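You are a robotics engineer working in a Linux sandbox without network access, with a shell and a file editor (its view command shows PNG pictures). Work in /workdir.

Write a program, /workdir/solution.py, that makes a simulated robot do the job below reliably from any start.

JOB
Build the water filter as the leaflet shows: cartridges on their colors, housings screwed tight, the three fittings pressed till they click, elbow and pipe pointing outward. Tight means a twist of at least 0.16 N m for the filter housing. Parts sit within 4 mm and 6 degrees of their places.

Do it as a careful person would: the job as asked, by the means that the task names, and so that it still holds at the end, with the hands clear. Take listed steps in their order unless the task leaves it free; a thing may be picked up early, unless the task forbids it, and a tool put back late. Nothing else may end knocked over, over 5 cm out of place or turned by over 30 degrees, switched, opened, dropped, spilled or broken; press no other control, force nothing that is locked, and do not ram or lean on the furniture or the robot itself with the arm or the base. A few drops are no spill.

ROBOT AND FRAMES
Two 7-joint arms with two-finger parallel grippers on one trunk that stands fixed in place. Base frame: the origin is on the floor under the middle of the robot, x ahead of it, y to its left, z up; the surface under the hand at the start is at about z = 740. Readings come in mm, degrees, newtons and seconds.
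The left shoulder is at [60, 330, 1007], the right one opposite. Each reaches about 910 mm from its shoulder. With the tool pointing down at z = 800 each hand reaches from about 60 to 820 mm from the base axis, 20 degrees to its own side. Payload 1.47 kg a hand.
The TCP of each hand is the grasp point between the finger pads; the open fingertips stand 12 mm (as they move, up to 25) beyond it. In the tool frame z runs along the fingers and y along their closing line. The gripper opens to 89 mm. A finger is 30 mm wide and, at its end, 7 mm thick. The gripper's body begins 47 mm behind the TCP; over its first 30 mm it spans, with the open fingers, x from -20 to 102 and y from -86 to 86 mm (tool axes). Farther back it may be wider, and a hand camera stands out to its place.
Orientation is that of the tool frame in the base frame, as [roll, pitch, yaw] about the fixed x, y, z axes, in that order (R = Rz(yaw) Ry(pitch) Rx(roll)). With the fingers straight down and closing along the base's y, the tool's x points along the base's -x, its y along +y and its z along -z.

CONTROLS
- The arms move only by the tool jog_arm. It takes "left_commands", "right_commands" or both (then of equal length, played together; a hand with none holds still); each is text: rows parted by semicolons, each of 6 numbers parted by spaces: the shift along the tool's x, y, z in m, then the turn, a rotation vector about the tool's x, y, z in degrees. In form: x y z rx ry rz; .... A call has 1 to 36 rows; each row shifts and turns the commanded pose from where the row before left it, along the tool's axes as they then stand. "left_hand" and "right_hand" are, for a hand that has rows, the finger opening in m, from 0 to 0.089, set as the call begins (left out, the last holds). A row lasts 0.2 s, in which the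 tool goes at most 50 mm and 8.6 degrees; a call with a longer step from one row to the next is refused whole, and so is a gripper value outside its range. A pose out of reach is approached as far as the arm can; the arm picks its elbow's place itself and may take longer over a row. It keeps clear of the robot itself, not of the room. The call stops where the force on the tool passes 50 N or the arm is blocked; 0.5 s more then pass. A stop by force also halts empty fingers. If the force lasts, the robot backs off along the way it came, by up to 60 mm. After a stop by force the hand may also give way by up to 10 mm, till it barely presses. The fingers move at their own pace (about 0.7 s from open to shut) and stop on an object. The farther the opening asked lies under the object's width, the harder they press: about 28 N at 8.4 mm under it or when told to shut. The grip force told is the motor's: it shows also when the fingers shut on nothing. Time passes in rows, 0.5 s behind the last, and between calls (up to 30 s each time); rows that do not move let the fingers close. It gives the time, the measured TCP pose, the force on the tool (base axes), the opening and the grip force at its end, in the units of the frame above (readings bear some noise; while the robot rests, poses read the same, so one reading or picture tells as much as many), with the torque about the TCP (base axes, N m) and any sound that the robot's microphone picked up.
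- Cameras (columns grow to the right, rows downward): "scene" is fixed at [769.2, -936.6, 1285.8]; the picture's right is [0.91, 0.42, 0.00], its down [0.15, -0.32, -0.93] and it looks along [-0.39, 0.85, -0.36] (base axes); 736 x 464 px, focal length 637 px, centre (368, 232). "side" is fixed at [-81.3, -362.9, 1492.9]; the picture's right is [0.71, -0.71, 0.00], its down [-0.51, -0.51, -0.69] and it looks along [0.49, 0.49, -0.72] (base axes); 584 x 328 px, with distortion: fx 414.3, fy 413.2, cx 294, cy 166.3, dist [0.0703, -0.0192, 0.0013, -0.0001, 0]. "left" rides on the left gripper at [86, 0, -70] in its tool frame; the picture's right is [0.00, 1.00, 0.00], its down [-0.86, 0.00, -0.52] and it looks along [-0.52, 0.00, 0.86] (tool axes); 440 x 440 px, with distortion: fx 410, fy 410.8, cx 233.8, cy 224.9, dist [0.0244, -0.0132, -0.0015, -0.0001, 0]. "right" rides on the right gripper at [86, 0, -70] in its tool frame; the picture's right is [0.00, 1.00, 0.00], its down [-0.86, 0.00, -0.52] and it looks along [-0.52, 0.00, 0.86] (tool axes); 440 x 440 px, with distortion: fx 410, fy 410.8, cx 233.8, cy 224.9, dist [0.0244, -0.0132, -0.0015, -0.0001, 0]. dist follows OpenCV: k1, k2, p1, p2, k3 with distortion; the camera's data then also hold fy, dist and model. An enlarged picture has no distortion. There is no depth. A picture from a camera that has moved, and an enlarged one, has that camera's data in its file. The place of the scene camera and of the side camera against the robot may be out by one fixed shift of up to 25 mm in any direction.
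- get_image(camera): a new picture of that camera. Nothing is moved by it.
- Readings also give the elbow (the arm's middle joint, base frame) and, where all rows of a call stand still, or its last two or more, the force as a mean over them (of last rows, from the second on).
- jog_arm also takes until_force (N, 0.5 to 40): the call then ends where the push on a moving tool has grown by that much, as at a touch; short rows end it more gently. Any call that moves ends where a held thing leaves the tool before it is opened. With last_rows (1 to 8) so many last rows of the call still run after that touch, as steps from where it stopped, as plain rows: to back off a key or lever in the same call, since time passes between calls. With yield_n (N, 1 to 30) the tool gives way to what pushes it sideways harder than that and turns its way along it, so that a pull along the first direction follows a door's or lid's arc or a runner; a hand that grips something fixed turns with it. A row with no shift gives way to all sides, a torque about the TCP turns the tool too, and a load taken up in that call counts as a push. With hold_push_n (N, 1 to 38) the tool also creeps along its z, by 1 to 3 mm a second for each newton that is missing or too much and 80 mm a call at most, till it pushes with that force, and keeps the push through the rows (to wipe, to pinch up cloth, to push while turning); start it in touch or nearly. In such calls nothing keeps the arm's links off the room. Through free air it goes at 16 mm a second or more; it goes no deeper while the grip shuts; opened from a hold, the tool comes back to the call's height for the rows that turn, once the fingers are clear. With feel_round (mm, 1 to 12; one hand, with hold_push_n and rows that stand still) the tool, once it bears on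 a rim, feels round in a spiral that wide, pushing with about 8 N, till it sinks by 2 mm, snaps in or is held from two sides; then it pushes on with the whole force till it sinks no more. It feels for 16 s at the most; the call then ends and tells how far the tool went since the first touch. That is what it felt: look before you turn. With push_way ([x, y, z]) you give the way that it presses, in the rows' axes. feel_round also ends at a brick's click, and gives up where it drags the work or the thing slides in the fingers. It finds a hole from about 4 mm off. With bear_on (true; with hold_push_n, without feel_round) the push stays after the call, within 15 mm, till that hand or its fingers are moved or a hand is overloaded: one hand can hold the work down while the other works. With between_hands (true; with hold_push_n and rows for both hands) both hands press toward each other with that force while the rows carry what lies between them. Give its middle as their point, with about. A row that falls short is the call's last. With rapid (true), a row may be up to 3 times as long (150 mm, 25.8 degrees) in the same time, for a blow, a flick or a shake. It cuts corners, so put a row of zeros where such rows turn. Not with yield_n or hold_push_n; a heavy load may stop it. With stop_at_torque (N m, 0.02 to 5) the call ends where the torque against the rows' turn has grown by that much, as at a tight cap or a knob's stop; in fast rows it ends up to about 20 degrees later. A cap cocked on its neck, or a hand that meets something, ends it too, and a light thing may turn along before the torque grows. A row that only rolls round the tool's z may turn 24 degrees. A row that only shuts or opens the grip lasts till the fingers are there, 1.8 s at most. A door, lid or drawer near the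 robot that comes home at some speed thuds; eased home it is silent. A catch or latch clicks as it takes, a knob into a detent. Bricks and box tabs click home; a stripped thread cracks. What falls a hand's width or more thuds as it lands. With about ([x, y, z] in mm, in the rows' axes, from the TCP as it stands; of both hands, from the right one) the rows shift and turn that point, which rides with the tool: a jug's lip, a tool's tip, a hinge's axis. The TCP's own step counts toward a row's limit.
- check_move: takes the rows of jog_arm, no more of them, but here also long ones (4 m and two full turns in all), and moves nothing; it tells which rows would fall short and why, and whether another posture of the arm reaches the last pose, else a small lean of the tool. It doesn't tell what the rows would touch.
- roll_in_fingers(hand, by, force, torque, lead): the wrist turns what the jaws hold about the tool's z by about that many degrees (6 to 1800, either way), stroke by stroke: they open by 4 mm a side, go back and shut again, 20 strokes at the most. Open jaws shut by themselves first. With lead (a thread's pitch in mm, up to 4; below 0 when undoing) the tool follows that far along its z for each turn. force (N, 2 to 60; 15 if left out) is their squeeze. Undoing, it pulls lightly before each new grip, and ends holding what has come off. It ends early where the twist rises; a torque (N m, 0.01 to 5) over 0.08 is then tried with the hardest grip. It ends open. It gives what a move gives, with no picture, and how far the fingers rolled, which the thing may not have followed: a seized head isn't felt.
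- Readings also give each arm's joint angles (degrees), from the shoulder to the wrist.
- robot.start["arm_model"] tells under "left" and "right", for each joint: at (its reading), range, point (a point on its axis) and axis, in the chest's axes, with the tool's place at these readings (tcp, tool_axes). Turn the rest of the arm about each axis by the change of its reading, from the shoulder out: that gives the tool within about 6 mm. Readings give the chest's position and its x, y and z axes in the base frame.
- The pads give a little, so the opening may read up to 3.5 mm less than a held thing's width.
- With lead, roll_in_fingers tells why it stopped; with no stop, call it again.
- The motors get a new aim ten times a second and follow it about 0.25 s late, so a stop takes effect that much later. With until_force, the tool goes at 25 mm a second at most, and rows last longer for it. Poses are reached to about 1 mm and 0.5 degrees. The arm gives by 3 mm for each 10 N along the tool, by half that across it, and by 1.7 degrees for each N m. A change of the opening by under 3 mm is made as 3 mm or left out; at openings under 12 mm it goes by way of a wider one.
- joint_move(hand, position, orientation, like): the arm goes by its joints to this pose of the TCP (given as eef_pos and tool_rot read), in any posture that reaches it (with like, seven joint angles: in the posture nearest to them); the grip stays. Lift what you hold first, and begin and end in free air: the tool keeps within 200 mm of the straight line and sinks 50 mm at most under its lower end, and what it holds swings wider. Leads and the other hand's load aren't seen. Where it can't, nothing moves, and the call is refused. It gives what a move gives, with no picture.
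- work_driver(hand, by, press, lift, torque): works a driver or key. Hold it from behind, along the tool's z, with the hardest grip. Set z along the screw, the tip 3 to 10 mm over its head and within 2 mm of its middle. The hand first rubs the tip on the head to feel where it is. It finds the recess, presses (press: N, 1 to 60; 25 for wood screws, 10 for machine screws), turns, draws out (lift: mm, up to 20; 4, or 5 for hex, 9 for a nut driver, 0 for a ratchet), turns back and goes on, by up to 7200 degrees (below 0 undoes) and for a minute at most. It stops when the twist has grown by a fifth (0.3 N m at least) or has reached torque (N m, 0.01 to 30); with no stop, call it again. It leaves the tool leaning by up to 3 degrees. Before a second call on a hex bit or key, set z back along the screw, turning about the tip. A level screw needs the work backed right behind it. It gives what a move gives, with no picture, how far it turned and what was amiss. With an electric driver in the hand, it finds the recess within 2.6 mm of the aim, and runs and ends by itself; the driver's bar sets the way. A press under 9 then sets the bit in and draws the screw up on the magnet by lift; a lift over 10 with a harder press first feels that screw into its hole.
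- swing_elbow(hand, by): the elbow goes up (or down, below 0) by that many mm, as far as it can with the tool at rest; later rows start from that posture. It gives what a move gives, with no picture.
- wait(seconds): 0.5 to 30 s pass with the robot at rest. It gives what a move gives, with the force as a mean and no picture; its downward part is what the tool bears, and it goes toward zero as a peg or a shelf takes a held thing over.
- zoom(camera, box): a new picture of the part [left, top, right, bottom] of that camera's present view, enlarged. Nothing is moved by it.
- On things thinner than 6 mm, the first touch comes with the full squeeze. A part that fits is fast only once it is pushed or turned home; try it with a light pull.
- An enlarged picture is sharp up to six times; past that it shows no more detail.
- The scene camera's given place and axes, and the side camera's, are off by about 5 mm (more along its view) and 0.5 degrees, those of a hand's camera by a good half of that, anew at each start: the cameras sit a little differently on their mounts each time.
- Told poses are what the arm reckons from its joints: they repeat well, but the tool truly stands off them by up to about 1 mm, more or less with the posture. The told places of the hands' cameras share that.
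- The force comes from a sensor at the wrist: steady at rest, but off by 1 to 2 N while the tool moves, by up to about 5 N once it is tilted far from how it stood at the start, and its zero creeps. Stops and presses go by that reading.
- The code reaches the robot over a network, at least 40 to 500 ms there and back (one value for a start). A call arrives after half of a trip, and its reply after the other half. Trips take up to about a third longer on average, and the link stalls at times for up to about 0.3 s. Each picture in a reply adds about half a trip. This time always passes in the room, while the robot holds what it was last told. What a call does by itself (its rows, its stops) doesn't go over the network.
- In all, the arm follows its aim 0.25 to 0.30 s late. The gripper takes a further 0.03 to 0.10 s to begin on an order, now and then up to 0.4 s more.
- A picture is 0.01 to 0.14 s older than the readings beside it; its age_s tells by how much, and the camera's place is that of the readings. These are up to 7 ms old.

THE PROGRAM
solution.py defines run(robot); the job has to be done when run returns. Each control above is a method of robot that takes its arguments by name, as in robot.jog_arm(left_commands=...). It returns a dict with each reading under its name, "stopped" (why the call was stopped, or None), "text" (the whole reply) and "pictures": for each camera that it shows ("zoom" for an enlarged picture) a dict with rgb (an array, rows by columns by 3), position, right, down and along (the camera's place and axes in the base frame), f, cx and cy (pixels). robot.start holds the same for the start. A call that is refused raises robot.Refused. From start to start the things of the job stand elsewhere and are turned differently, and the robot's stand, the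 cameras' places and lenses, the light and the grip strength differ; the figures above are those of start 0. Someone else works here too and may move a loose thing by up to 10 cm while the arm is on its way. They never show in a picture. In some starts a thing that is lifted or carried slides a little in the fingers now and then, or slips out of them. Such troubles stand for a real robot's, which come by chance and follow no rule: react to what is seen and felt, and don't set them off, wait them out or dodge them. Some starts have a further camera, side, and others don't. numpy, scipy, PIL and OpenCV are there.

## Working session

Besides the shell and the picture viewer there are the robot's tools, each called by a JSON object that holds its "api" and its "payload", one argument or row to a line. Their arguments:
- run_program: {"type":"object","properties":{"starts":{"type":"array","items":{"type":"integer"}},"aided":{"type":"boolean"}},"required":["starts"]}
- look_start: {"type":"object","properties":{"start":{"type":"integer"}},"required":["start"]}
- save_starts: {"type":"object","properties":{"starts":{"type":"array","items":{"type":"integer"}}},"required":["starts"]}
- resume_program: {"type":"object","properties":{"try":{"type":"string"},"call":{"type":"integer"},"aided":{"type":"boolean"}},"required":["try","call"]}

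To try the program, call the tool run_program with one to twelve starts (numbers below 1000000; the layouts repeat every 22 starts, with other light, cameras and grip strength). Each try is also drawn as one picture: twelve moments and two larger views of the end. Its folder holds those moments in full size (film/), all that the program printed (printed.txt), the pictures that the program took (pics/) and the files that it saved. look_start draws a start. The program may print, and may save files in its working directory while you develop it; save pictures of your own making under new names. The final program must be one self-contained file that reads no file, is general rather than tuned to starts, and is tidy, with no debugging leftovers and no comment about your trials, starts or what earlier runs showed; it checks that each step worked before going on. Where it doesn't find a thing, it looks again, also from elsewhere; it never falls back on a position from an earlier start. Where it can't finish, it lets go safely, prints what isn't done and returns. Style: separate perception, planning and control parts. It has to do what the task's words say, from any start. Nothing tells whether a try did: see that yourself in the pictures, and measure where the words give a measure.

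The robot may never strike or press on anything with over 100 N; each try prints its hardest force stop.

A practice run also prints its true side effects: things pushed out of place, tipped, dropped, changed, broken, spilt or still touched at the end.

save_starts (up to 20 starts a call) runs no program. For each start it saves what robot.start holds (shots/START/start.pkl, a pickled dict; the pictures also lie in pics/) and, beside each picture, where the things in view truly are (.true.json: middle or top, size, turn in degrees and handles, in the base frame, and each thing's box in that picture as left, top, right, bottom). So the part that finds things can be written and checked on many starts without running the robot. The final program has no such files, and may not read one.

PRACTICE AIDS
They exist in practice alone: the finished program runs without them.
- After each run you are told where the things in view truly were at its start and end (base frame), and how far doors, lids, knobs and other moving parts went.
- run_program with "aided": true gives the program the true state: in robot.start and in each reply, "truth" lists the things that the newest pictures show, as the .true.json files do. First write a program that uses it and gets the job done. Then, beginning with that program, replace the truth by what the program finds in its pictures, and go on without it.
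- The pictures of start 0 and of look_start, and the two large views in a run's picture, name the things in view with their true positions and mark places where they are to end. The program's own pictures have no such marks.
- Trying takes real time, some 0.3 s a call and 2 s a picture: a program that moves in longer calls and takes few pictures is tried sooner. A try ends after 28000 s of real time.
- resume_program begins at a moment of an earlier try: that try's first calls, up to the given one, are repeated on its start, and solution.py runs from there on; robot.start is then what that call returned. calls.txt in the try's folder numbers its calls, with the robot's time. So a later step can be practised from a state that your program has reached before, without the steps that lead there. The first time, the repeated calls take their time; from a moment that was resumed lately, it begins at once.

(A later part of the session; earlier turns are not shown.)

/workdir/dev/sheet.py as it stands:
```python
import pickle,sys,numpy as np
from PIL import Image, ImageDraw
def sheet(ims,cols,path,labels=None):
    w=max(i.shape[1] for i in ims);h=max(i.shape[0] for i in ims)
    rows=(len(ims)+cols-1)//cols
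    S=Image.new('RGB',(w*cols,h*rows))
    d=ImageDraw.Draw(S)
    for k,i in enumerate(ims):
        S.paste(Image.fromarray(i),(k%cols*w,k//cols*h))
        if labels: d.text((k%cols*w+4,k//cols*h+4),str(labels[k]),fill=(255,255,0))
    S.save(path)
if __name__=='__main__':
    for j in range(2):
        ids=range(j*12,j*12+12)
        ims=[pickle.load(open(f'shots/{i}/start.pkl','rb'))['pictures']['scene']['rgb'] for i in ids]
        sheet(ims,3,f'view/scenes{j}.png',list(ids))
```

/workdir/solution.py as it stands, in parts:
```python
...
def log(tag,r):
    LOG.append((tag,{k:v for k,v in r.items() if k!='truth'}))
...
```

View /workdir/view/a.png

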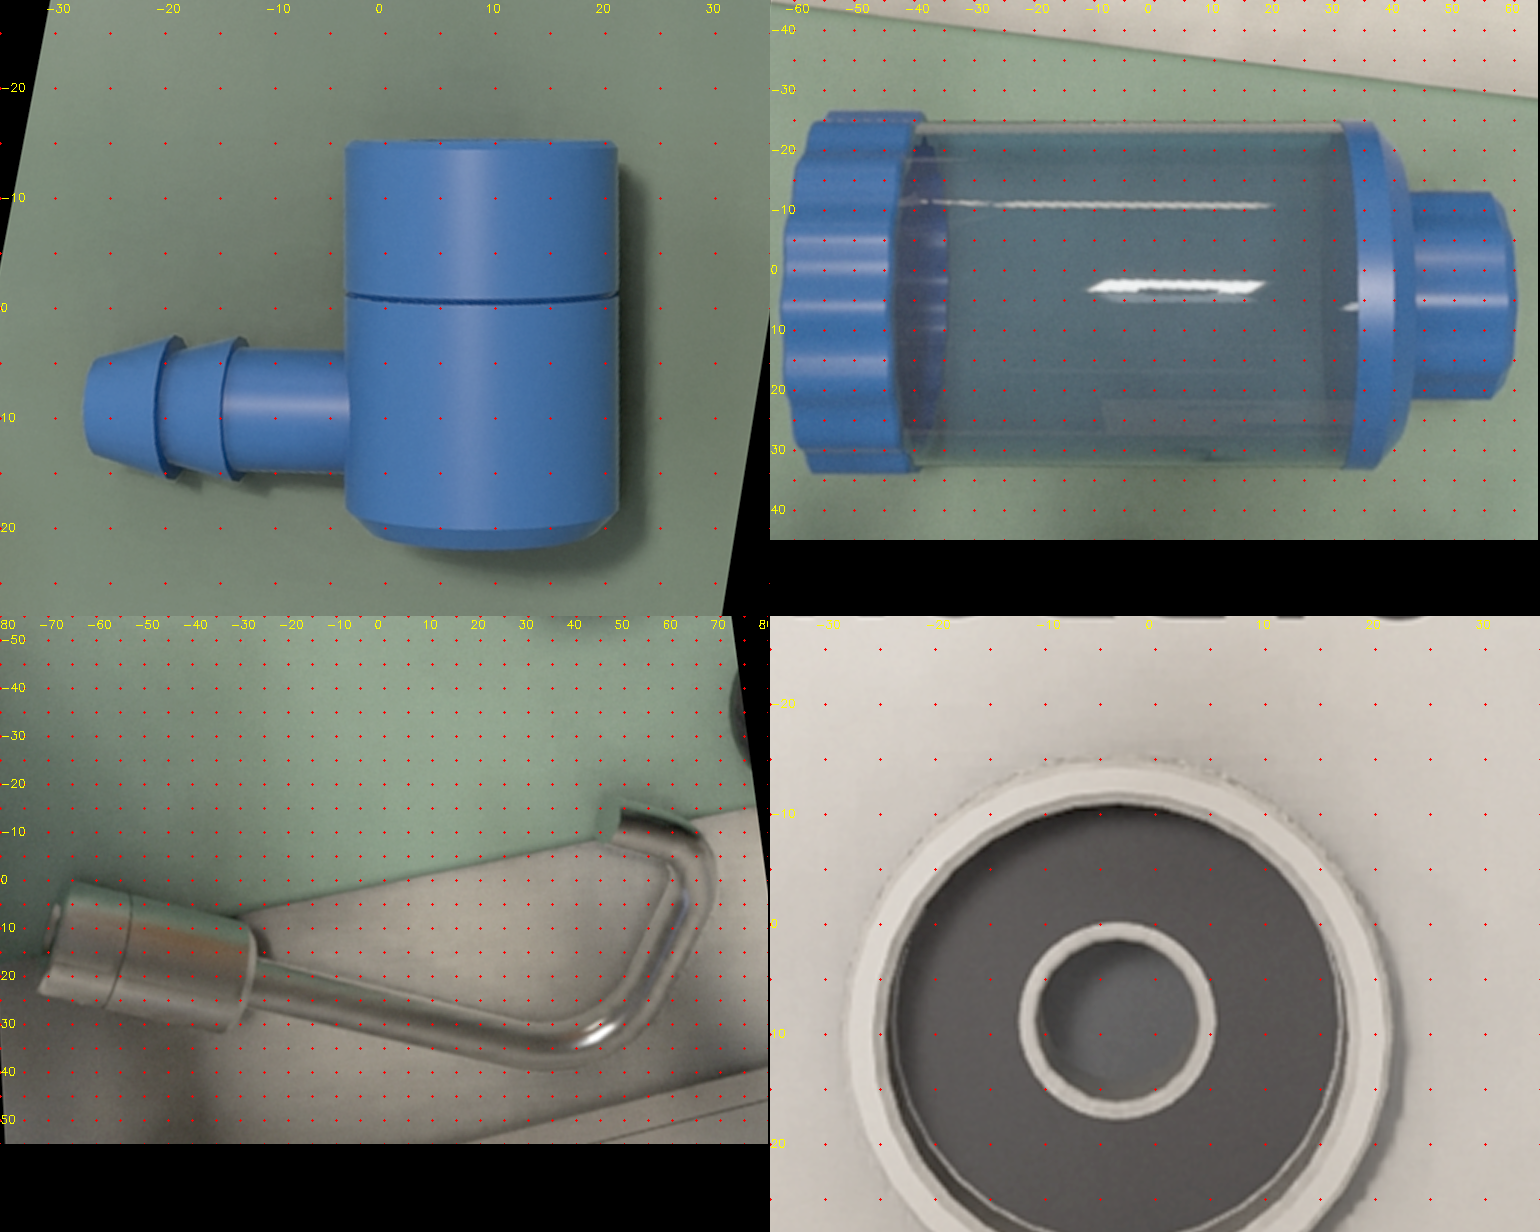

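```bash
cd /workdir; mkdir -p src; cat > src/00_head.py <<'E'
"""Builds the water filter with two arms.

Parts of this file: geometry, the kit's models, the robot's model, perception,
planning, control and the job itself. Lengths are in mm, angles in degrees
unless a name says otherwise, and a pose is a 4 x 4 matrix.
"""
import itertools
from dataclasses import dataclass, field
from functools import lru_cache

import cv2
import numpy as np
from scipy import ndimage
from scipy.spatial.transform import Rotation

E
cat > src/10_geometry.py <<'E'

# =============================================================================
# Geometry
# =============================================================================

X, Y, Z = np.eye(3)


def unit(v):
    v = np.asarray(v, float)
    return v / np.maximum(np.linalg.norm(v, axis=-1, keepdims=True), 1e-12)


def make_pose(rotation=None, position=(0, 0, 0)):
    pose = np.eye(4)
    if rotation is not None:
        pose[:3, :3] = rotation
    pose[:3, 3] = position
    return pose


def shift(x, y=None, z=None):
    return make_pose(position=x if y is None else (x, y, z))


def turn(axis, degrees, about=(0, 0, 0)):
    rotation = Rotation.from_rotvec(unit(axis) * np.radians(degrees)).as_matrix()
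    return make_pose(rotation, np.asarray(about) - rotation @ about)


def inverse(pose):
    return np.linalg.inv(pose)


def apply(pose, points):
    """Points moved by one pose, or by a stack of poses (then one set per pose)."""
    points = np.asarray(points, float)
    if pose.ndim == 2:
        return points @ pose[:3, :3].T + pose[:3, 3]
    return points @ pose[:, :3, :3].transpose(0, 2, 1) + pose[:, None, :3, 3]


def rotation_vector(rotation):
    return Rotation.from_matrix(rotation).as_rotvec()


def angle_between(a, b):
    return np.degrees(np.arccos(np.clip(unit(a) @ unit(b), -1, 1)))


def heading(v):
    return np.degrees(np.arctan2(v[1], v[0]))


def wrap(degrees):
    return (degrees + 180) % 360 - 180


def level(degrees):
    """The horizontal unit vector with this heading."""
    return np.array([np.cos(np.radians(degrees)), np.sin(np.radians(degrees)), 0])


def perpendicular(axis):
    return unit(np.cross(axis, X if abs(axis[0]) < 0.8 else Y))


def nudged(pose, step, pivot):
    """The pose turned by step[3:] (radians) about the pivot, then shifted by step[:3]."""
    rotation = Rotation.from_rotvec(step[3:]).as_matrix()
    return make_pose(rotation, pivot - rotation @ pivot + step[:3]) @ pose


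def difference(pose, reference, local_point):
    """The step for nudged() that leads from the reference to the pose."""
    return np.r_[apply(pose, local_point) - apply(reference, local_point),
                 rotation_vector(pose[:3, :3] @ reference[:3, :3].T)]


def interpolate(start, end, count):
    """count poses on the straight way from start (left out) to end."""
    step = difference(end, start, np.zeros(3))
    return [nudged(start, step * k / count, start[:3, 3]) for k in range(1, count + 1)]


class Box:
    def __init__(self, low, high, pose=None):
        low, high = np.array(low, float), np.array(high, float)
        self.half = np.abs(high - low) / 2
        self.pose = (np.eye(4) if pose is None else pose) @ shift((low + high) / 2)
        self.centre, self.reach = self.pose[:3, 3], np.linalg.norm(self.half)

    def moved(self, pose):
        return Box(-self.half, self.half, pose @ self.pose)

    def distance(self, points):
        over = np.abs((points - self.centre) @ self.pose[:3, :3]) - self.half
        outside = np.maximum(over, 0)
        return np.sqrt((outside * outside).sum(-1)) + np.minimum(over.max(-1), 0)

    def hides(self, points, eye):
        start = (points - self.centre) @ self.pose[:3, :3]
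        ray = (eye - points) @ self.pose[:3, :3] + 1e-9
        one, other = (-self.half - start) / ray, (self.half - start) / ray
        enter, leave = np.minimum(one, other).max(-1), np.maximum(one, other).min(-1)
        return (enter < leave) & (leave > 0) & (enter < 1)

    def surface(self, spacing):
        axes = [np.linspace(-h, h, int(np.ceil(2 * h / spacing)) + 1) for h in self.half]
        grid = np.stack(np.meshgrid(*axes), -1).reshape(-1, 3)
        return apply(self.pose, grid[(np.abs(grid) >= self.half - 1e-6).any(1)])


class Cylinder:
    def __init__(self, start, end, radius):
        self.start, self.end = np.array(start, float), np.array(end, float)
        self.radius, self.axis = radius, unit(self.end - self.start)
        self.centre = (self.start + self.end) / 2
        self.half = np.linalg.norm(self.end - self.start) / 2
        self.reach = np.hypot(self.half, radius)

    def moved(self, pose):
        return Cylinder(apply(pose, self.start), apply(pose, self.end), self.radius)

    def distance(self, points):
        offset = points - self.centre
        along = offset @ self.axis
        radial = np.sqrt(np.maximum((offset * offset).sum(-1) - along ** 2, 0)) - self.radius
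        axial = np.abs(along) - self.half
        return (np.hypot(np.maximum(radial, 0), np.maximum(axial, 0))
                + np.minimum(np.maximum(radial, axial), 0))

    def hides(self, points, eye):
        start, ray = points - self.centre, eye - points
        height, climb = start @ self.axis, ray @ self.axis + 1e-9
        a = np.maximum((ray * ray).sum(-1) - climb ** 2, 1e-9)
        b = (start * ray).sum(-1) - height * climb
        square = b * b - a * ((start * start).sum(-1) - height ** 2 - self.radius ** 2)
        root = np.sqrt(np.maximum(square, 0))
        one, other = (-self.half - height) / climb, (self.half - height) / climb
        enter = np.maximum((-b - root) / a, np.minimum(one, other))
        leave = np.minimum((-b + root) / a, np.maximum(one, other))
        return (square > 0) & (enter < leave) & (leave > 0) & (enter < 1)

    def surface(self, spacing):
        u = perpendicular(self.axis)
        angles = np.linspace(0, 2 * np.pi, max(6, int(2 * np.pi * self.radius / spacing)), False)
        ring = self.radius * (np.outer(np.cos(angles), u)
                              + np.outer(np.sin(angles), np.cross(self.axis, u)))
        middles = np.linspace(self.start, self.end, int(np.ceil(2 * self.half / spacing)) + 1)
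        return (middles[:, None] + ring).reshape(-1, 3)


class Shape:
    """A rigid thing: the solids that fill it and the edges that a camera sees on it.

    Edges are fixed ones (rims and straight lines) and the outlines of cones,
    which depend on the viewpoint.
    """

    def __init__(self, spacing):
        self.spacing = spacing
        self.solids, self.screens = [], []
        self.fixed = np.zeros((0, 3, 3))        # point, tangent, way out of the material
        self.cones = np.zeros((0, 8))           # centre, axis, radius, slope
        self.bands = np.zeros((0, 9))           # opaque cones: start, axis, length, radii

    def lathe(self, profile, origin=(0, 0, 0), axis=Z, clear=()):
        """Adds a surface of revolution.

        The profile lists (radius, height, shows as a rim), with the material on
        its left. Segments named in `clear` are transparent.
        """
        origin, axis = np.array(origin, float), unit(axis)
        u = perpendicular(axis)
        corners = np.array([p[:2] for p in profile], float)
        steps = np.diff(corners, axis=0)
        normals = unit(np.c_[steps[:, 1], -steps[:, 0]])
        for k, (radius, height, is_rim) in enumerate(profile):
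            if is_rim:
                count = max(12, int(2 * np.pi * radius / self.spacing))
                angles = np.linspace(0, 2 * np.pi, count, False)
                out = np.outer(np.cos(angles), u) + np.outer(np.sin(angles), np.cross(axis, u))
                free = unit(normals[max(k - 1, 0):k + 1].sum(0))
                self._add_fixed(origin + height * axis + radius * out, np.cross(axis, out),
                                free[0] * out + free[1] * axis)
        for k, ((r0, h0), (r1, h1)) in enumerate(zip(corners, corners[1:])):
            if k not in clear:
                band = np.r_[origin + h0 * axis, axis, (h1 - h0) or 0.01, r0, r1]
                self.bands = np.vstack([self.bands, band])
            if h1 - h0 >= 2 and abs(r1 - r0) < 2 * (h1 - h0):
                count = max(1, round((h1 - h0) / self.spacing))
                for t in (np.arange(count) + 0.5) / count:
                    self.cones = np.vstack([self.cones, np.r_[
                        origin + (h0 + t * (h1 - h0)) * axis, axis,
                        r0 + t * (r1 - r0), (r1 - r0) / (h1 - h0)]])

    def line(self, start, end, free, spacing=None):
        start, end = np.array(start, float), np.array(end, float)
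        count = max(1, int(np.linalg.norm(end - start) / (spacing or self.spacing)))
        points = start + np.outer((np.arange(count) + 0.5) / count, end - start)
        self._add_fixed(points, unit(end - start) + 0 * points, unit(free) + 0 * points)

    def polygon(self, corners, up=Z, spacing=None):
        """Adds the edges of a face whose corners run anticlockwise about `up`."""
        corners = np.array(corners, float)
        for start, end in zip(corners, np.roll(corners, -1, axis=0)):
            self.line(start, end, np.cross(unit(end - start), up) + up, spacing)

    def _add_fixed(self, points, tangents, free):
        self.fixed = np.concatenate([self.fixed, np.stack([points, tangents, free], 1)])

    def edges(self, eye):
        """Points and tangents of the edges that show from `eye` (in the shape's frame)."""
        centre, axis = self.cones[:, :3], self.cones[:, 3:6]
        radius, slope = self.cones[:, 6:7], self.cones[:, 7:8]
        height = ((eye - centre) * axis).sum(1, keepdims=True)
        aside = eye - centre - height * axis
        cosine = (radius + slope * height) / (np.linalg.norm(aside, axis=1, keepdims=True) + 1e-9)
        sine = np.sqrt(np.maximum(1 - cosine ** 2, 0))
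        found = [self.fixed]
        for side in (1, -1):
            out = cosine * unit(aside) + side * sine * np.cross(axis, unit(aside))
            outline = np.stack([centre + radius * out, unit(axis + slope * out), out], 1)
            found.append(outline[np.abs(cosine[:, 0]) < 0.95])
        points, tangents, free = np.concatenate(found).transpose(1, 0, 2)
        shown = ~self.hides(points + 0.3 * free, eye)
        return points[shown], tangents[shown]

    def hides(self, points, eye):
        start, axis = self.bands[:, :3], self.bands[:, 3:6]
        length, r0, r1 = self.bands[:, 6:].T
        ray = eye - points
        height, climb = points @ axis.T - (start * axis).sum(1), ray @ axis.T
        slope = (r1 - r0) / length
        radius, growth = r0 + slope * height, slope * climb
        a = (ray * ray).sum(1)[:, None] - climb ** 2 - growth ** 2 + 1e-9
        b = (points * ray).sum(1)[:, None] - ray @ start.T - height * climb - radius * growth
        c = ((points ** 2).sum(1)[:, None] - 2 * points @ start.T + (start ** 2).sum(1)
             - height ** 2 - radius ** 2)
        square = b * b - a * c
        root = np.sqrt(np.maximum(square, 0))
        hidden = np.zeros(len(points), bool)
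        for t in ((-b - root) / a, (-b + root) / a):
            part = (height + t * climb) / length
            hidden |= ((square > 0) & (t > 0) & (t < 1) & (part >= 0) & (part <= 1)).any(1)
        for screen in self.screens:
            hidden |= screen.hides(points, eye)
        return hidden

E
cat > src/30_robot_model.py <<'E'

# =============================================================================
# The robot's model
# =============================================================================

HANDS = ("left", "right")
FULL_OPENING = 89.0
FINGERS_DOWN = make_pose(np.diag([-1.0, 1.0, -1.0]))
CAMERA_IN_TOOL = make_pose(np.array([[0, 1, 0], [-0.857, 0, -0.516], [-0.516, 0, 0.857]]).T,
                           (86, 0, -70))
CAMERA_IN_TOOL[:3, :3] = Rotation.from_matrix(CAMERA_IN_TOOL[:3, :3]).as_matrix()


def linkage_angle(opening):
    """How far the fingers' links (55 mm long) lean outward, in radians."""
    return np.arcsin((opening / 2 - 9.0) / 55.0)


def fingertip(opening):
    """How far the fingertips stand beyond the TCP."""
    return 55.0 * np.cos(linkage_angle(opening)) - 30.0


def _bar(start, end, width, thickness):
    """A link in the tool's y-z plane."""
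    start, end = np.r_[0, start], np.r_[0, end]
    along = unit(end - start)
    frame = make_pose(np.c_[X, np.cross(along, X), along], start)
    size = np.linalg.norm(end - start)
    return Box((-width / 2, -thickness / 2, -3), (width / 2, thickness / 2, size + 3), frame)


@lru_cache(maxsize=None)
def finger_solids(opening):
    """Both pads first, then the other links of the fingers, in the tool frame."""
    gap, tip, lean = opening / 2, fingertip(opening), linkage_angle(opening)
    elbow = np.array([35, -91]) + 47 * np.array([np.sin(lean + 0.55), np.cos(lean + 0.55)])
    finger = [Box((-16, gap, tip - 38), (16, gap + 7, tip)),
              Box((-8, gap + 7, tip - 45), (8, gap + 13.5, tip - 12)),
              _bar((20, -76), (gap + 11, tip - 46), 32, 12),
              _bar((gap + 11, tip - 46), (gap + 26, tip - 61), 18, 16),
              _bar(elbow, (gap + 26, tip - 61), 14, 14),
              _bar((35, -91), elbow, 14, 14)]
    return [solid for link in finger for solid in (link, link.moved(turn(Z, 180)))]


PALM_SOLIDS = [Box((-27, -52, -80), (27, 52, -43)), Box((-37, -50, -150), (37, 50, -80)),
               Box((-57, -19, -126), (-34, 19, -79)),
               Box((-14, -14, -27), (14, 14, 1), CAMERA_IN_TOOL),
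               Cylinder((30, 0, -125), (85, 0, -85), 7), Cylinder((0, 0, -150), (0, 0, -180), 52)]


@lru_cache(maxsize=None)
def hand_points(opening):
    """Points on the fingers and on the rest of the hand, in the tool frame."""
    links = finger_solids(opening)
    return (np.vstack([s.surface(8) for s in links[:2]] + [s.surface(15) for s in links[2:4]]),
            np.vstack([s.surface(19) for s in links[4:]] + [s.surface(27) for s in PALM_SOLIDS]))


class Chain:
    """The kinematics of one arm; joint angles are in radians, in stacks of seven."""

    LINK_RADIUS = 62.0

    def __init__(self, model, chest):
        self.zero = np.radians(model["at"])
        self.low, self.high = np.radians(model["range"]).T
        self.axes = unit(np.array(model["axis"]) @ chest[:3, :3].T)
        self.points = apply(chest, model["point"])
        tool = Rotation.from_matrix(np.array(model["tool_axes"]).T).as_matrix()
        self.tool = chest @ make_pose(tool, model["tcp"])
        self.shoulder = self.points[0]
        self._skew = np.array([np.cross(np.eye(3), axis) for axis in self.axes])

    def forward(self, joints):
        """The tool's poses, and each joint's place and axis."""
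        change = np.atleast_2d(joints) - self.zero
        count = len(change)
        rotation, position = np.tile(np.eye(3), (count, 1, 1)), np.zeros((count, 3))
        points, axes = np.empty((count, 7, 3)), np.empty((count, 7, 3))
        for k, skew in enumerate(self._skew):
            points[:, k] = rotation @ self.points[k] + position
            axes[:, k] = rotation @ self.axes[k]
            angle = change[:, k, None, None]
            step = np.eye(3) + np.sin(angle) * skew + (1 - np.cos(angle)) * (skew @ skew)
            rotation = rotation @ step
            position = points[:, k] - rotation @ self.points[k]
        frames = np.tile(np.eye(4), (count, 1, 1))
        frames[:, :3, :3], frames[:, :3, 3] = rotation, position
        return frames @ self.tool, points, axes

    def follow(self, joints, targets, rounds=6):
        """Joint angles near the given ones that reach the targets, and whether they do."""
        joints = np.array(np.atleast_2d(joints), float)
        for round_ in range(rounds + 1):
            tools, points, axes = self.forward(joints)
            error = np.c_[(targets[:, :3, 3] - tools[:, :3, 3]) / 300, rotation_vector(
                targets[:, :3, :3] @ tools[:, :3, :3].transpose(0, 2, 1))]
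            size = np.linalg.norm(error, axis=1)
            if round_ == rounds or size.max() < 1e-3:
                return joints, size < 4e-3
            rows = np.concatenate([np.cross(axes, tools[:, None, :3, 3] - points) / 300, axes], 2)
            damped = rows.transpose(0, 2, 1) @ rows + 3e-4 * np.eye(6)
            step = (rows @ np.linalg.solve(damped, error[:, :, None]))[:, :, 0]
            step /= np.maximum(1, np.abs(step).max(1, keepdims=True) / 0.5)
            joints = np.clip(joints + step, self.low, self.high)

    def spare(self, joints):
        """How many degrees the joint nearest to its limit has left."""
        return np.degrees(np.minimum(joints - self.low, self.high - joints).min(-1))

    def link_points(self, joints):
        """Middles of spheres of LINK_RADIUS that cover the arm from the shoulder to the hand."""
        tools, points, _ = self.forward(joints)
        flange = tools[:, :3, 3] - 200 * tools[:, :3, 2]
        knots = [points[:, 1], points[:, 3], points[:, 5], points[:, 6], flange]
        return np.stack([a + t * (b - a) for a, b, count in zip(knots, knots[1:], (4, 6, 2, 1))
                         for t in np.arange(1, count + 1) / count], 1)

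E
cat > dev/lib.py <<'E'
import glob,os,sys
def source(names=None):
    fs=sorted(glob.glob('/workdir/src/*.py'))
    if names: fs=[f for f in fs if os.path.basename(f)[:2] in names]
    return ''.join(open(f).read() for f in fs)
def load(g,names=None):
    import types
    for f in sorted(glob.glob('/workdir/src/*.py')):
        if names and os.path.basename(f)[:2] not in names: continue
        exec(compile(open(f).read(),f,'exec'),g)
if __name__=='__main__':
    s=source()
    for e in sys.argv[1:]: s+='\n'+open(e).read()
    open('/workdir/solution.py','w').write(s.rstrip('\n')+'\n'); compile(s,'solution.py','exec'); print(len(s.splitlines()),'lines')
E
cat > dev/t_kin.py <<'E'
import sys; sys.path.insert(0,'dev'); import lib,pickle; lib.load(globals())
np.set_printoptions(precision=1,suppress=True,linewidth=150)
L=pickle.load(open('runs/005_start0/log.pkl','rb'))
s=L[0][1]
ch=Chain(s['arm_model']['right'],make_pose(np.array(s['chest axes']).T,s['chest position']))
def T(r): return make_pose(Rotation.from_euler('xyz',r['right_tool_rot'],degrees=True).as_matrix(),r['right_eef_pos'])
for tag,r in L:
    if tag in('jm','jog1'):
        t=ch.forward(np.radians(r['right_joint angles']))[0][0]
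        d=difference(t,T(r),np.zeros(3)); s_=f'{tag} {d[:3]} {np.degrees(d[3:])}'
        if tag=='jog1':
            q=np.radians(prev['right_joint angles'])
            for P in interpolate(T(prev),T(r),40): q,ok=ch.follow(q,P[None])
            s_+=f" pred-act {np.degrees(q[0])-r['right_joint angles']} {ok}"
        print(s_)
    prev=r
print([ (o,round(fingertip(o),1)) for o in (0,14,24,40,55,70,89)], [len(p) for p in hand_points(30)])
for o in (89,30,0): print(np.abs(np.vstack([x.surface(5) for x in finger_solids(o)])).max(0))
E
python3 dev/t_kin.py
```

```text
jm [ 0.5 -0.3  0.1] [0.  0.  0.1]
jm [0.6 0.  0.4] [-0. -0.  0.]
jm [ 0.7 -0.2  0.3] [-0.  -0.1  0.1]
jog1 [ 0.8 -0.6  0.3] [-0.1 -0.1  0.1] pred-act [ 0.1 -0.1 -0.1  0.1  0.1  0.1  0.1] [ True]
jog1 [ 0.2 -0.3  0.3] [-0.  -0.   0.1] pred-act [-0.1  0.   0.2  0.  -0.  -0.   0.1] [ True]
jog1 [ 0.5 -0.3 -0.3] [-0.  0. -0.] pred-act [ 1.  -0.  -0.8  0.  -0.4 -0.   0.4] [ True]
jog1 [ 0.6 -0.2  0.7] [ 0.  -0.1  0. ] pred-act [ 0.2 -0.1 -0.2  0.1 -0.3  0.1  0.3] [ True]
jog1 [ 0.   0.3 -0. ] [0.1 0.  0. ] pred-act [-0.2  0.2  0.1  0.   0.2 -0.  -0.1] [ True]
jog1 [0.4 0.1 0.2] [-0.  -0.1  0.1] pred-act [ 0.1 -0.5  0.1  0.  -0.2  0.1  0.5] [ True]
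jog1 [ 0.6 -0.1  0.4] [ 0.  -0.1  0.1] pred-act [ 0.1 -0.1 -0.   0.1 -0.1  0.   0.2] [ True]
jm [0.1 0.2 0. ] [ 0.  0. -0.]
jm [ 0.3 -0.3  0.3] [ 0.  -0.1  0. ]
jm [0.2 0.1 0.1] [0.1 0.1 0. ]
jm [ 0.5 -0.6  0.2] [-0.1 -0.1 -0. ]
[(0, np.float64(24.3)), (14, np.float64(25.0)), (24, np.float64(24.9)), (40, np.float64(23.9)), (55, np.float64(21.8)), (70, np.float64(18.5)), (89, np.float64(12.0))] [168, 354]
[16.  87.2 98.6]
[16.  71.2 97.7]
[16.  60.3 96.4]
```

```bash
cd /workdir
python3 - <<'E'
s=open('/workdir/src/30_robot_model.py').read()
s=s.replace('''    def follow(self, joints, targets, rounds=6):
        """Joint angles near the given ones that reach the targets, and whether they do."""
        joints = np.array(np.atleast_2d(joints), float)
''','''    def postures(self, targets, swivel=0.0):
        """Elbow-up joint angles that reach the targets, and whether they do."""
        wrists = targets[:, :3, 3] - 250 * targets[:, :3, 2] - self.shoulder
        joints = np.tile(np.radians([0, -10, swivel, 110, 0, 80, 0]), (len(targets), 1))
        joints[:, 0] = np.arctan2(wrists[:, 1], wrists[:, 0]) * self.axes[0, 2] - joints[:, 2]
        tools, _, axes = self.forward(joints)
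        wanted = targets[:, :3, 1] - axes[:, 6] * (targets[:, :3, 1] * axes[:, 6]).sum(1)[:, None]
        joints[:, 6] = np.arctan2((np.cross(tools[:, :3, 1], wanted) * axes[:, 6]).sum(1),
                                  (tools[:, :3, 1] * wanted).sum(1))
        joints, _ = self.follow(joints, targets, rounds=8, free_roll=True)
        joints[:, 6] = np.radians(wrap(np.degrees(joints[:, 6])))
        return self.follow(joints, targets)

    def follow(self, joints, targets, rounds=6, free_roll=False):
        """Joint angles near the given ones that reach the targets, and whether they do."""
        joints = np.array(np.atleast_2d(joints), float)
        slack = np.r_[np.zeros(6), 9.0 * free_roll]
''').replace("np.clip(joints + step, self.low, self.high)","np.clip(joints + step, self.low - slack, self.high + slack)")
open('/workdir/src/30_robot_model.py','w').write(s)
E
cat > src/60_control.py <<'E'

# =============================================================================
# Control
# =============================================================================

class Rig:
    """The link to the robot, with its newest readings."""

    def __init__(self, robot):
        self.robot, self.reading = robot, dict(robot.start)
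        chest = make_pose(np.array(self.reading["chest axes"]).T, self.reading["chest position"])
        self.arms = {hand: Arm(self, hand, Chain(self.reading["arm_model"][hand], chest))
                     for hand in HANDS}

    def call(self, control, **arguments):
        reply = getattr(self.robot, control)(**arguments)
        self.reading.update(reply)
        return reply


class Arm:
    """One arm with its gripper and its camera; all poses are given in the base frame."""

    def __init__(self, rig, hand, chain):
        self.rig, self.hand, self.chain = rig, hand, chain
        self.mount = Mount()

    def _read(self, name):
        return np.array(self.rig.reading[f"{self.hand}_{name}"], float)

    @property
    def pose(self):
        rotation = Rotation.from_euler("xyz", self._read("tool_rot"), degrees=True)
        return make_pose(rotation.as_matrix(), self._read("eef_pos"))

    @property
    def joints(self):
        return np.radians(self._read("joint angles"))

    @property
    def opening(self):
        return float(self._read("opening"))

    @property
    def force(self):
        return self._read("contact_force")

    @property
    def torque(self):
        return self._read("torque")

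    def jog(self, poses, opening=None, **options):
        """Plays one row for each pose; gives the last reply."""
        rows, last = [], self.pose
        for pose in poses:
            step = inverse(last) @ pose
            numbers = np.r_[step[:3, 3] / 1000, np.degrees(rotation_vector(step[:3, :3]))]
            rows.append(" ".join(f"{n:.6f}" for n in numbers))
            last = pose
        if opening is not None:
            options[f"{self.hand}_hand"] = min(max(opening, 0), FULL_OPENING) / 1000
        for first in range(0, len(rows), 36):
            options[f"{self.hand}_commands"] = ";".join(rows[first:first + 36])
            reply = self.rig.call("jog_arm", **options)
            if reply["stopped"]:
                break
        return reply

    def move(self, target, stride=25.0, **options):
        """Goes straight to the target, by at most `stride` mm a row."""
        step = difference(target, self.pose, np.zeros(3))
        rows = max(np.linalg.norm(step[:3]) / stride, np.degrees(np.linalg.norm(step[3:])) / 6, 1)
        return self.jog(interpolate(self.pose, target, int(np.ceil(rows))), **options)

    def move_joints(self, joints):
        tool = self.chain.forward(joints)[0][0]
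        angles = Rotation.from_matrix(tool[:3, :3]).as_euler("xyz", degrees=True)
        return self.rig.call("joint_move", hand=self.hand, position=tool[:3, 3].tolist(),
                             orientation=angles.tolist(), like=np.degrees(joints).tolist())

    def set_opening(self, opening):
        return self.jog([self.pose], opening)

    def rest(self, seconds=0.5):
        return self.rig.call("wait", seconds=seconds)

    def camera(self):
        """A view without a picture, from where the camera now is."""
        return View(self.rig.robot.start["pictures"][self.hand], self.mount, self.pose,
                    self.opening, told=self.pose @ CAMERA_IN_TOOL)

    def look(self, points=None):
        """A picture of the resting hand's camera, enlarged to frame the points if given."""
        if points is None:
            picture = self.rig.call("get_image", camera=self.hand)["pictures"][self.hand]
        else:
            box = self.camera().frame(points)
            picture = self.rig.call("zoom", camera=self.hand, box=box)["pictures"]["zoom"]
        return View(picture, self.mount, self.pose, self.opening)

E
cat > src/40_vision.py <<'E'

# =============================================================================
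# Perception: pictures and the fitting of edges
# =============================================================================

class Mount:
    """How a camera really sits, against the place that its pictures tell."""

    def __init__(self):
        self.correction = np.eye(4)


class View:
    """One picture of a hand's camera."""

    def __init__(self, picture, mount, tool, opening, told=None):
        if told is None:
            axes = np.c_[picture["right"], picture["down"], picture["along"]]
            told = make_pose(Rotation.from_matrix(axes).as_matrix(), picture["position"])
        self.told, self.mount, self.tool, self.rgb = told, mount, tool, picture["rgb"]
        self.focal = np.array([picture["f"], picture.get("fy", picture["f"])])
        self.centre = np.array([picture["cx"], picture["cy"]]) - 0.5
        self.lens = np.array(picture.get("dist", np.zeros(5)), float)
        self.size = np.array(self.rgb.shape[1::-1])
        self.opening = opening
        self.fingers = [link.moved(tool) for link in finger_solids(round(opening))[:6]]

    @property
    def pose(self):
        return self.told @ self.mount.correction

    @property
    def eye(self):
        return self.pose[:3, 3]

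    def project(self, points):
        """The points' pixels and depths."""
        pose = self.pose
        local = (points - pose[:3, 3]) @ pose[:3, :3]
        depth = np.maximum(local[..., 2], 1.0)
        x, y = (np.clip(local[..., k] / depth, -1.2, 1.2) for k in (0, 1))
        k1, k2, p1, p2, k3 = self.lens
        r2 = x * x + y * y
        gain = 1 + r2 * (k1 + r2 * (k2 + r2 * k3))
        bent = np.stack([x * gain + 2 * p1 * x * y + p2 * (r2 + 2 * x * x),
                         y * gain + 2 * p2 * x * y + p1 * (r2 + 2 * y * y)], -1)
        return bent * self.focal + self.centre, depth

    def shows(self, points, screens=(), border=3):
        """Which points lie in the picture, hidden by neither the fingers nor the screens."""
        pixels, _ = self.project(points)
        shown = ((pixels > border) & (pixels < self.size - 1 - border)).all(-1)
        for screen in [*self.fingers, *screens]:
            shown &= ~screen.hides(points, self.eye)
        return shown

    def frame(self, points):
        """A square box inside the picture that holds the points."""
        pixels, _ = self.project(np.asarray(points, float))
        low, high = pixels.min(0), pixels.max(0)
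        side = int(np.clip((high - low).max() + 16, self.size.min() / 5, self.size.min()))
        corner = np.clip((low + high - side) / 2, 0, self.size - side).astype(int)
        return [int(n) for n in (*corner, *(corner + side))]

    def tones(self, blur):
        """Log brightness and two log colour ratios, so that shade changes only the first."""
        red, green, blue = np.log(cv2.GaussianBlur(self.rgb.astype(np.float32), (0, 0), blur)
                                  + 10).transpose(2, 0, 1)
        return np.dstack([(red + green + blue) / 3, red - green, blue - (red + green) / 2])


def sample(image, pixels):
    """The image's values at an array of pixels of shape (rows, columns, 2)."""
    pixels = np.ascontiguousarray(pixels, np.float32)
    return cv2.remap(image, pixels, None, cv2.INTER_LINEAR, borderMode=cv2.BORDER_REPLICATE)


@dataclass
class Matches:
    """A shape's edge points, each with the line in a picture on which it was found."""
    view: View
    points: np.ndarray
    normals: np.ndarray
    goals: np.ndarray
    strength: np.ndarray

    def misses(self, pose):
        """How far each point lies from its line, in mm, and how a world shift changes that."""
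        points, camera = apply(pose, self.points), self.view.pose
        pixels, depth = self.view.project(points)
        local = (points - camera[:3, 3]) @ camera[:3, :3]
        slope = np.c_[self.normals, -(self.normals * local[:, :2]).sum(1) / depth]
        miss = (self.goals - (pixels * self.normals).sum(1)) * depth / self.view.focal[0]
        return miss, slope @ camera[:3, :3].T, points


def match_edges(view, shape, pose, spread, screens=(), shade=0.7):
    """Looks across each of the shape's edges for a step in the picture, about `spread` mm far."""
    local, tangents = shape.edges(apply(inverse(pose), view.eye))
    shown = view.shows(apply(pose, local), screens)
    if shown.sum() < 4:
        return None
    local, tangents = local[shown], tangents[shown]
    pixels, depth = view.project(apply(pose, local))
    along = unit(view.project(apply(pose, local + 0.1 * tangents))[0] - pixels)
    normals = np.c_[along[:, 1], -along[:, 0]]
    scale = view.focal[0] / np.median(depth)
    width = max(spread * scale, 1.2)
    blur = float(np.clip(0.2 * width, 0.7, 2.5))
    pitch = max(0.5, blur / 2)
    offsets = np.arange(-np.ceil(2.5 * width / pitch) - 2, np.ceil(2.5 * width / pitch) + 3) * pitch
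    across = pixels[:, None] + offsets[:, None] * normals[:, None]
    tones, lane = view.tones(blur), min(0.6 * scale, 3.0)
    profile = sum(sample(tones, across + k * lane * along[:, None]) for k in (-1, 0, 1)) / 3
    slope = (profile[:, 2:] - profile[:, :-2]) * np.array([shade, 1, 1]) / (2 * pitch)
    step = np.linalg.norm(slope, axis=2) * 2.5 * np.hypot(blur, 0.9)
    before, middle, after = step[:, :-2], step[:, 1:-1], step[:, 2:]
    strength = middle ** 2 / (middle ** 2 + 0.12 ** 2) * (middle >= np.maximum(before, after))
    merit = strength * middle ** 0.3 * np.exp(-0.5 * (offsets[2:-2] / width) ** 2)
    best = np.arange(len(local)), merit.argmax(1)
    bend = np.maximum(2 * middle[best] - before[best] - after[best], 1e-6)
    found = offsets[2:-2][best[1]] + pitch * np.clip(0.5 * (after - before)[best] / bend, -1, 1)
    return Matches(view, local, normals, (pixels * normals).sum(1) + found, strength[best])


@dataclass
class Belief:
    """A pose with its uncertainty along and about the axes of a frame (mm, then degrees)."""
    pose: np.ndarray
    sigma: tuple
    axes: np.ndarray = field(default_factory=lambda: np.eye(3))

    def information(self):
        frame = np.kron(np.eye(2), self.axes)
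        return frame @ np.diag(np.r_[self.sigma[:3], np.radians(self.sigma[3:])] ** -2.0) @ frame.T


MOUNT_BELIEF = Belief(np.eye(4), (3, 3, 3, 0.35, 0.35, 0.35))


def fit_pose(shape, pose, views, belief, spreads, screens=(), shade=0.7, mount=None):
    """Lays the shape's edges on the edges in the pictures; with a mount, that is fitted too."""
    middle = np.mean([solid.centre for solid in shape.solids], axis=0)
    for spread in spreads:
        found = [m for m in (match_edges(v, shape, pose, spread, screens, shade) for v in views) if m]
        for tolerance in (1.0, 0.7, 0.5):
            pivot, normal, pull = apply(pose, middle), np.eye(12), np.zeros(12)
            normal[:6, :6] = belief.information()
            pull[:6] = normal[:6, :6] @ difference(belief.pose, pose, middle)
            if mount:
                normal[6:, 6:] = MOUNT_BELIEF.information()
                pull[6:] = normal[6:, 6:] @ difference(np.eye(4), mount.correction, np.zeros(3))
            for matches in found:
                miss, slope, points = matches.misses(pose)
                rows = np.c_[slope, np.cross(points - pivot, slope), np.zeros((len(miss), 6))]
                if matches.view.mount is mount:
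                    axes = matches.view.told[:3, :3]
                    rows[:, 6:9] = -slope @ axes
                    rows[:, 9:] = -np.cross(points - matches.view.eye, slope) @ axes
                noise = 0.5 + np.linalg.norm(pivot - matches.view.eye) / matches.view.focal[0]
                weight = matches.strength / (1 + (miss / (tolerance * spread)) ** 2) ** 2 / noise ** 2
                normal += rows.T @ (rows * weight[:, None])
                pull += rows.T @ (miss * weight)
            step = np.linalg.solve(normal, pull)
            pose = nudged(pose, step[:6], pivot)
            if mount:
                mount.correction = nudged(mount.correction, step[6:], mount.correction[:3, 3])
    return pose


def edge_support(shape, pose, view, screens=(), tolerance=0.8, shade=0.7):
    """The share of the shape's visible edge that the picture bears out, and its point count."""
    matches = match_edges(view, shape, pose, tolerance, screens, shade)
    if not matches:
        return 0.0, 0
    miss = matches.misses(pose)[0]
    return float(np.mean(matches.strength * np.exp(-0.5 * (miss / tolerance) ** 2))), len(miss)

E
cat > dev/xlib.py <<'E'

# ---- experiment helpers (dev only)
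import pickle, time
np.set_printoptions(precision=1, suppress=True, linewidth=170)
SHOTS=[]
def cam_tool(P,az,el,dist,roll=0):
    a=-np.r_[np.cos(np.radians(el))*level(az)[:2],np.sin(np.radians(el))]
    right=np.cross(a,Z) if el<89.9 else level(az+90); right=-unit(np.cross(Z,level(az)))
    down=np.cross(a,right)
    C=make_pose(np.c_[right,down,a],np.array(P)-dist*a)@turn(Z,roll)
    return C@inverse(CAMERA_IN_TOOL)
def goto(arm,T):
    for sw in (0,30,-30,60,-60):
        q,ok=arm.chain.postures(T[None],sw)
        if ok[0] and arm.chain.spare(q)[0]>3:
            arm.move_joints(q[0]); return True
    print('no ik',T[:3,3]); return False
def snap(arm,tag,P=None,half=None):
    v=arm.look(None if P is None else np.array(P)+half*np.array([X,-X,Y,-Y,Z,-Z]))
    SHOTS.append((tag,arm.hand,dict(v.__dict__,mount=None,fingers=None)))
    return v
def dump(): pickle.dump(SHOTS,open('shots.pkl','wb'))
def truth(r,name): return [t for t in r['truth'] if name in t['name']]
E
cat > dev/x_dims.py <<'E'
def run(robot):
    rig=Rig(robot); L,R=rig.arms['left'],rig.arms['right']
    goto(L,shift(300,480,1080)@turn(Z,120)@FINGERS_DOWN)
    B=np.array([448,59,790.])
    def view(arm,tag,P,az,el,d,half,roll=0):
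        if goto(arm,cam_tool(P,az,el,d,roll)):
            arm.rest(); snap(arm,tag,P,half); return True
    for az,el,d in ((0,89,330),(60,75,330),(120,70,330),(200,80,330),(240,60,330),(300,65,330),(200,45,330),(280,40,330),(0,55,330)):
        if view(R,'base',B,az,el,d,None) or True:
            snap(R,'base'); snap(R,'basez',B+[0,70,0],75); snap(R,'basez',B+[0,-70,0],75)
    for tag,P,half,d in (('pipe',[337,-265,760],80,260),('riser',[448,-146,790],42,260),('holder',[438,-231,765],25,230),('knob',[591,-296,764],24,230),('housing',[617,-16,780],68,280),('orange',[582,90,792],50,280)):
        for az,el in ((330,88),(200,55),(280,50)):
            view(R,tag,P,az,el,d,half)
    goto(R,shift(300,-480,1080)@turn(Z,-120)@FINGERS_DOWN)
    for tag,P,half,d in (('elbow',[415,391,762],32,230),('white',[614,442,792],50,280),('black',[354,244,792],50,280)):
        for az,el in ((330,88),(160,55),(80,50)):
            view(L,tag,P,az,el,d,half)
    for az,el,d in ((0,89,330),(-60,75,330),(-120,70,330),(160,80,330),(120,60,330),(60,55,330)):
        view(L,'base',B,az,el,d,150)
    for az,el,d in ((170,35,420),(140,45,420)):
        view(L,'leaflet',[820,60,880],az,el,d,400)
    dump()
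E
sed -i "s/arm.rest(); snap(arm,tag,P,half); return True/arm.rest(); (half and snap(arm,tag,P,half)); return True/" dev/x_dims.py
python3 dev/lib.py dev/xlib.py dev/x_dims.py
cat > dev/t.py <<'E'
import sys; sys.path.insert(0,'dev'); import lib,pickle; lib.load(globals()); exec(open('dev/xlib.py').read())
s=pickle.load(open('shots/7/start.pkl','rb'))
for h in HANDS:
  ch=Chain(s['arm_model'][h],make_pose(np.array(s['chest axes']).T,s['chest position']))
  for az,el,d in ((0,89,330),(60,75,330),(120,70,330),(200,80,330),(240,60,330),(300,65,330),(200,45,330),(280,40,330),(0,55,330)):
    T=cam_tool([448,59,790],az,el,d); q,ok=ch.postures(T[None]); print(h,az,el,T[:3,3],T[:3,2],np.degrees(q[0]),ok)
E
python3 dev/t.py
```

```text
724 lines
left 0 89 [ 414.4   59.  1016.3] [ 0.5  0.  -0.9] [ 42.  -20.7   2.9 137.8 -28.7  44.4  62.4] [ True]
left 60 75 [ 459.1   78.2 1017.7] [ 0.1  0.2 -1. ] [ 38.7   0.5   1.1 108.7 -16.5  74.2 104.7] [ True]
left 120 70 [ 427.1   95.3 1014.9] [-0.1  0.2 -1. ] [ 34.7   0.2   0.4 107.3  -4.7  82.5 156.1] [ True]
left 200 80 [ 445.9   58.3 1018.8] [-0.3 -0.1 -0.9] [  28.5   10.2   -1.4   95.4   15.5   89.1 -135.2] [ True]
left 240 60 [ 407.9  -10.5 1004.2] [-0. -0. -1.] [ 44.    1.8  -0.  108.7   1.1  69.2 -76.5] [ True]
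left 300 65 [ 478.7    5.9 1010.4] [ 0.1 -0.1 -1. ] [ 36.9   5.7  -0.1 104.3   2.7  64.4 -24.2] [ True]
left 200 45 [323.   13.5 976.1] [ 0.2  0.1 -1. ] [ 55.6 -13.9   1.2 131.5 -15.4  60.  -95.8] [ True]
left 280 40 [473.8 -87.5 963.8] [-0.1  0.3 -0.9] [ 49.6  41.1  -0.3  57.6  -9.4  97.7 -30.6] [ True]
left 0 55 [546.7  59.  996.4] [-0.1  0.  -1. ] [28.4 19.1 -0.1 86.8  1.9 77.6 27.8] [ True]
right 0 89 [ 414.4   59.  1016.3] [ 0.5  0.  -0.9] [ 54.4  -2.6   1.6 118.9 -32.4  50.6  74.1] [ True]
right 60 75 [ 459.1   78.2 1017.7] [ 0.1  0.2 -1. ] [ 44.3   6.4  -0.1 105.7   5.5  52.5 -18.5] [ True]
right 120 70 [ 427.1   95.3 1014.9] [-0.1  0.2 -1. ] [ 45.4  14.   -0.4  92.7  11.4  70.8 -78.5] [ True]
right 200 80 [ 445.9   58.3 1018.8] [-0.3 -0.1 -0.9] [  41.5   34.9   -0.1   58.5    7.9  106.2 -157.7] [ True]
right 240 60 [ 407.9  -10.5 1004.2] [-0. -0. -1.] [ 42.7   0.    0.  110.5  -0.3  70.5 162.8] [ True]
right 300 65 [ 478.7    5.9 1010.4] [ 0.1 -0.1 -1. ] [ 41.   12.5   0.3  94.1  -6.2  74.6 103. ] [ True]
right 200 45 [323.   13.5 976.1] [ 0.2  0.1 -1. ] [  54.9  -15.3    1.   134.8  -10.4   49.6 -138.1] [ True]
right 280 40 [473.8 -87.5 963.8] [-0.1  0.3 -0.9] [ 24.   -0.9  -1.2 120.9  22.   57.6  91.4] [ True]
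right 0 55 [546.7  59.  996.4] [-0.1  0.  -1. ] [37.6 34.8  0.1 63.1  2.4 85.2 37.4] [ True]
```

{"api": "run_program", "payload": {
  "starts": [7]
}}

```text
start 7: the program ran to its end; ended at 257 s after 152 calls; force stops 0; side effects: none; picture: runs/006_start7/film.png
truly, at the start (base frame, mm): water filter base middle [448.0, 59.0, 774.0], turned -90.0 degrees; riser tube middle [588.0, -146.0, 786.0], turned -90.0 degrees; white sediment cartridge middle [614.0, 442.0, 792.0], turned 28.0 degrees; riser tube middle [518.0, -146.0, 786.0], turned -90.0 degrees; black carbon cartridge middle [354.0, 244.0, 792.0], turned 46.0 degrees; riser tube middle [448.0, -146.0, 786.0], turned -90.0 degrees; orange mineral cartridge middle [582.0, 90.0, 792.0], turned 27.0 degrees; filter housing middle [613.0, 191.0, 780.0], turned 116.0 degrees; filter housing middle [312.0, 134.0, 780.0], turned 114.0 degrees; filter housing middle [617.0, -16.0, 780.0], turned -90.0 degrees; inlet elbow middle [415.0, 391.0, 762.0], turned 40.0 degrees; red flow knob middle [591.0, -296.0, 764.0], turned 84.0 degrees; outlet pipe middle [337.0, -265.0, 761.0], turned 0.0 degrees; green kit board middle [478.0, 59.0, 757.0], turned -90.0 degrees
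truly, at the end (base frame, mm): water filter base middle [448.0, 59.0, 774.0], turned -90.0 degrees; riser tube middle [588.0, -146.0, 786.0], turned -90.0 degrees; white sediment cartridge middle [614.0, 442.0, 792.0], turned 28.0 degrees; riser tube middle [518.0, -146.0, 786.0], turned -90.0 degrees; black carbon cartridge middle [354.0, 244.0, 792.0], turned 46.0 degrees; riser tube middle [448.0, -146.0, 786.0], turned -90.0 degrees; orange mineral cartridge middle [582.0, 90.0, 792.0], turned 27.0 degrees; filter housing middle [613.0, 191.0, 780.0], turned 116.0 degrees; filter housing middle [312.0, 134.0, 780.0], turned 114.0 degrees; filter housing middle [617.0, -16.0, 780.0], turned -90.0 degrees; inlet elbow middle [415.0, 391.0, 762.0], turned 40.0 degrees; red flow knob middle [591.0, -296.0, 764.0], turned 84.0 degrees; outlet pipe middle [337.0, -265.0, 761.0], turned 0.0 degrees; water filter leaflet middle [830.0, 13.0, 873.0], turned -80.0 degrees; green kit board middle [478.0, 59.0, 757.0], turned -90.0 degrees
```

```bash
cd /workdir; cat runs/006_start7/printed.txt; cat > dev/ds.py <<'E'
import sys; sys.path.insert(0,'/workdir/dev'); import lib,pickle; lib.load(globals()); exec(open('/workdir/dev/xlib.py').read())
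from sheet import sheet
def load_views(path):
    mounts={h:Mount() for h in HANDS}; out=[]
    for tag,h,d in pickle.load(open(path,'rb')):
        v=View.__new__(View); v.__dict__.update(d); v.mount=mounts[h]; v.tag=tag; v.hand=h
        v.fingers=[l.moved(v.tool) for l in finger_solids(round(v.opening))[:6]]
        out.append(v)
    return out,mounts
def overlay(v,items,scale=1.5,crop=None,gamma=0.8):
    im=cv2.resize((255*(v.rgb/255.)**gamma).astype('u1'),None,fx=scale,fy=scale,interpolation=cv2.INTER_CUBIC)
    for k,(shape,pose) in enumerate(items):
        p,_=shape.edges(apply(inverse(pose),v.eye)); p=apply(pose,p); p=p[v.shows(p)]
        for u in (v.project(p)[0]+.5)*scale-.5: cv2.circle(im,tuple(int(round(x*8)) for x in u),6,[(255,0,255),(0,255,255),(255,255,0)][k%3],-1,cv2.LINE_AA,3)
    return im
def rect(v,o,ex,ey,ur,vr,s,g=5):
    u=np.arange(*ur,1/s); w=np.arange(*vr,1/s); U,V=np.meshgrid(u,w)
    im=cv2.remap(v.rgb,v.project(np.array(o)+U[...,None]*np.array(ex)+V[...,None]*np.array(ey))[0].astype('f4'),None,cv2.INTER_CUBIC)
    im=(255*(im/255.)**0.7).astype('u1')
    for a in range(-600,600,g):
        x=int(round((a-u[0])*s))
        if a%(2*g)==0: cv2.putText(im,str(a),(x-10,12),0,0.38,(255,255,0)); cv2.putText(im,str(a),(0,int((a-w[0])*s)+3),0,0.38,(255,255,0))
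        for b in range(-600,600,g): cv2.circle(im,(x,int(round((b-w[0])*s))),1,(255,0,0),-1)
    return im
E
cat > dev/t.py <<'E'
exec(open('/workdir/dev/ds.py').read())
V,M=load_views('runs/006_start7/shots.pkl')
B=[v for v in V if v.tag=='base']
ims=[rect(B[0],[448,59,784],-Y,X,(-160,160),(-90,90),3.5,10),rect(B[3],[448,59,784],-Y,X,(-160,160),(-90,90),3.5,10)]
sheet(ims,1,'view/a.png')
sheet([cv2.resize(v.rgb,(330,330)) for v in V if v.tag[:4]!='base'],6,'view/b.png')
E
python3 dev/t.py
```

```text
(no output)
```

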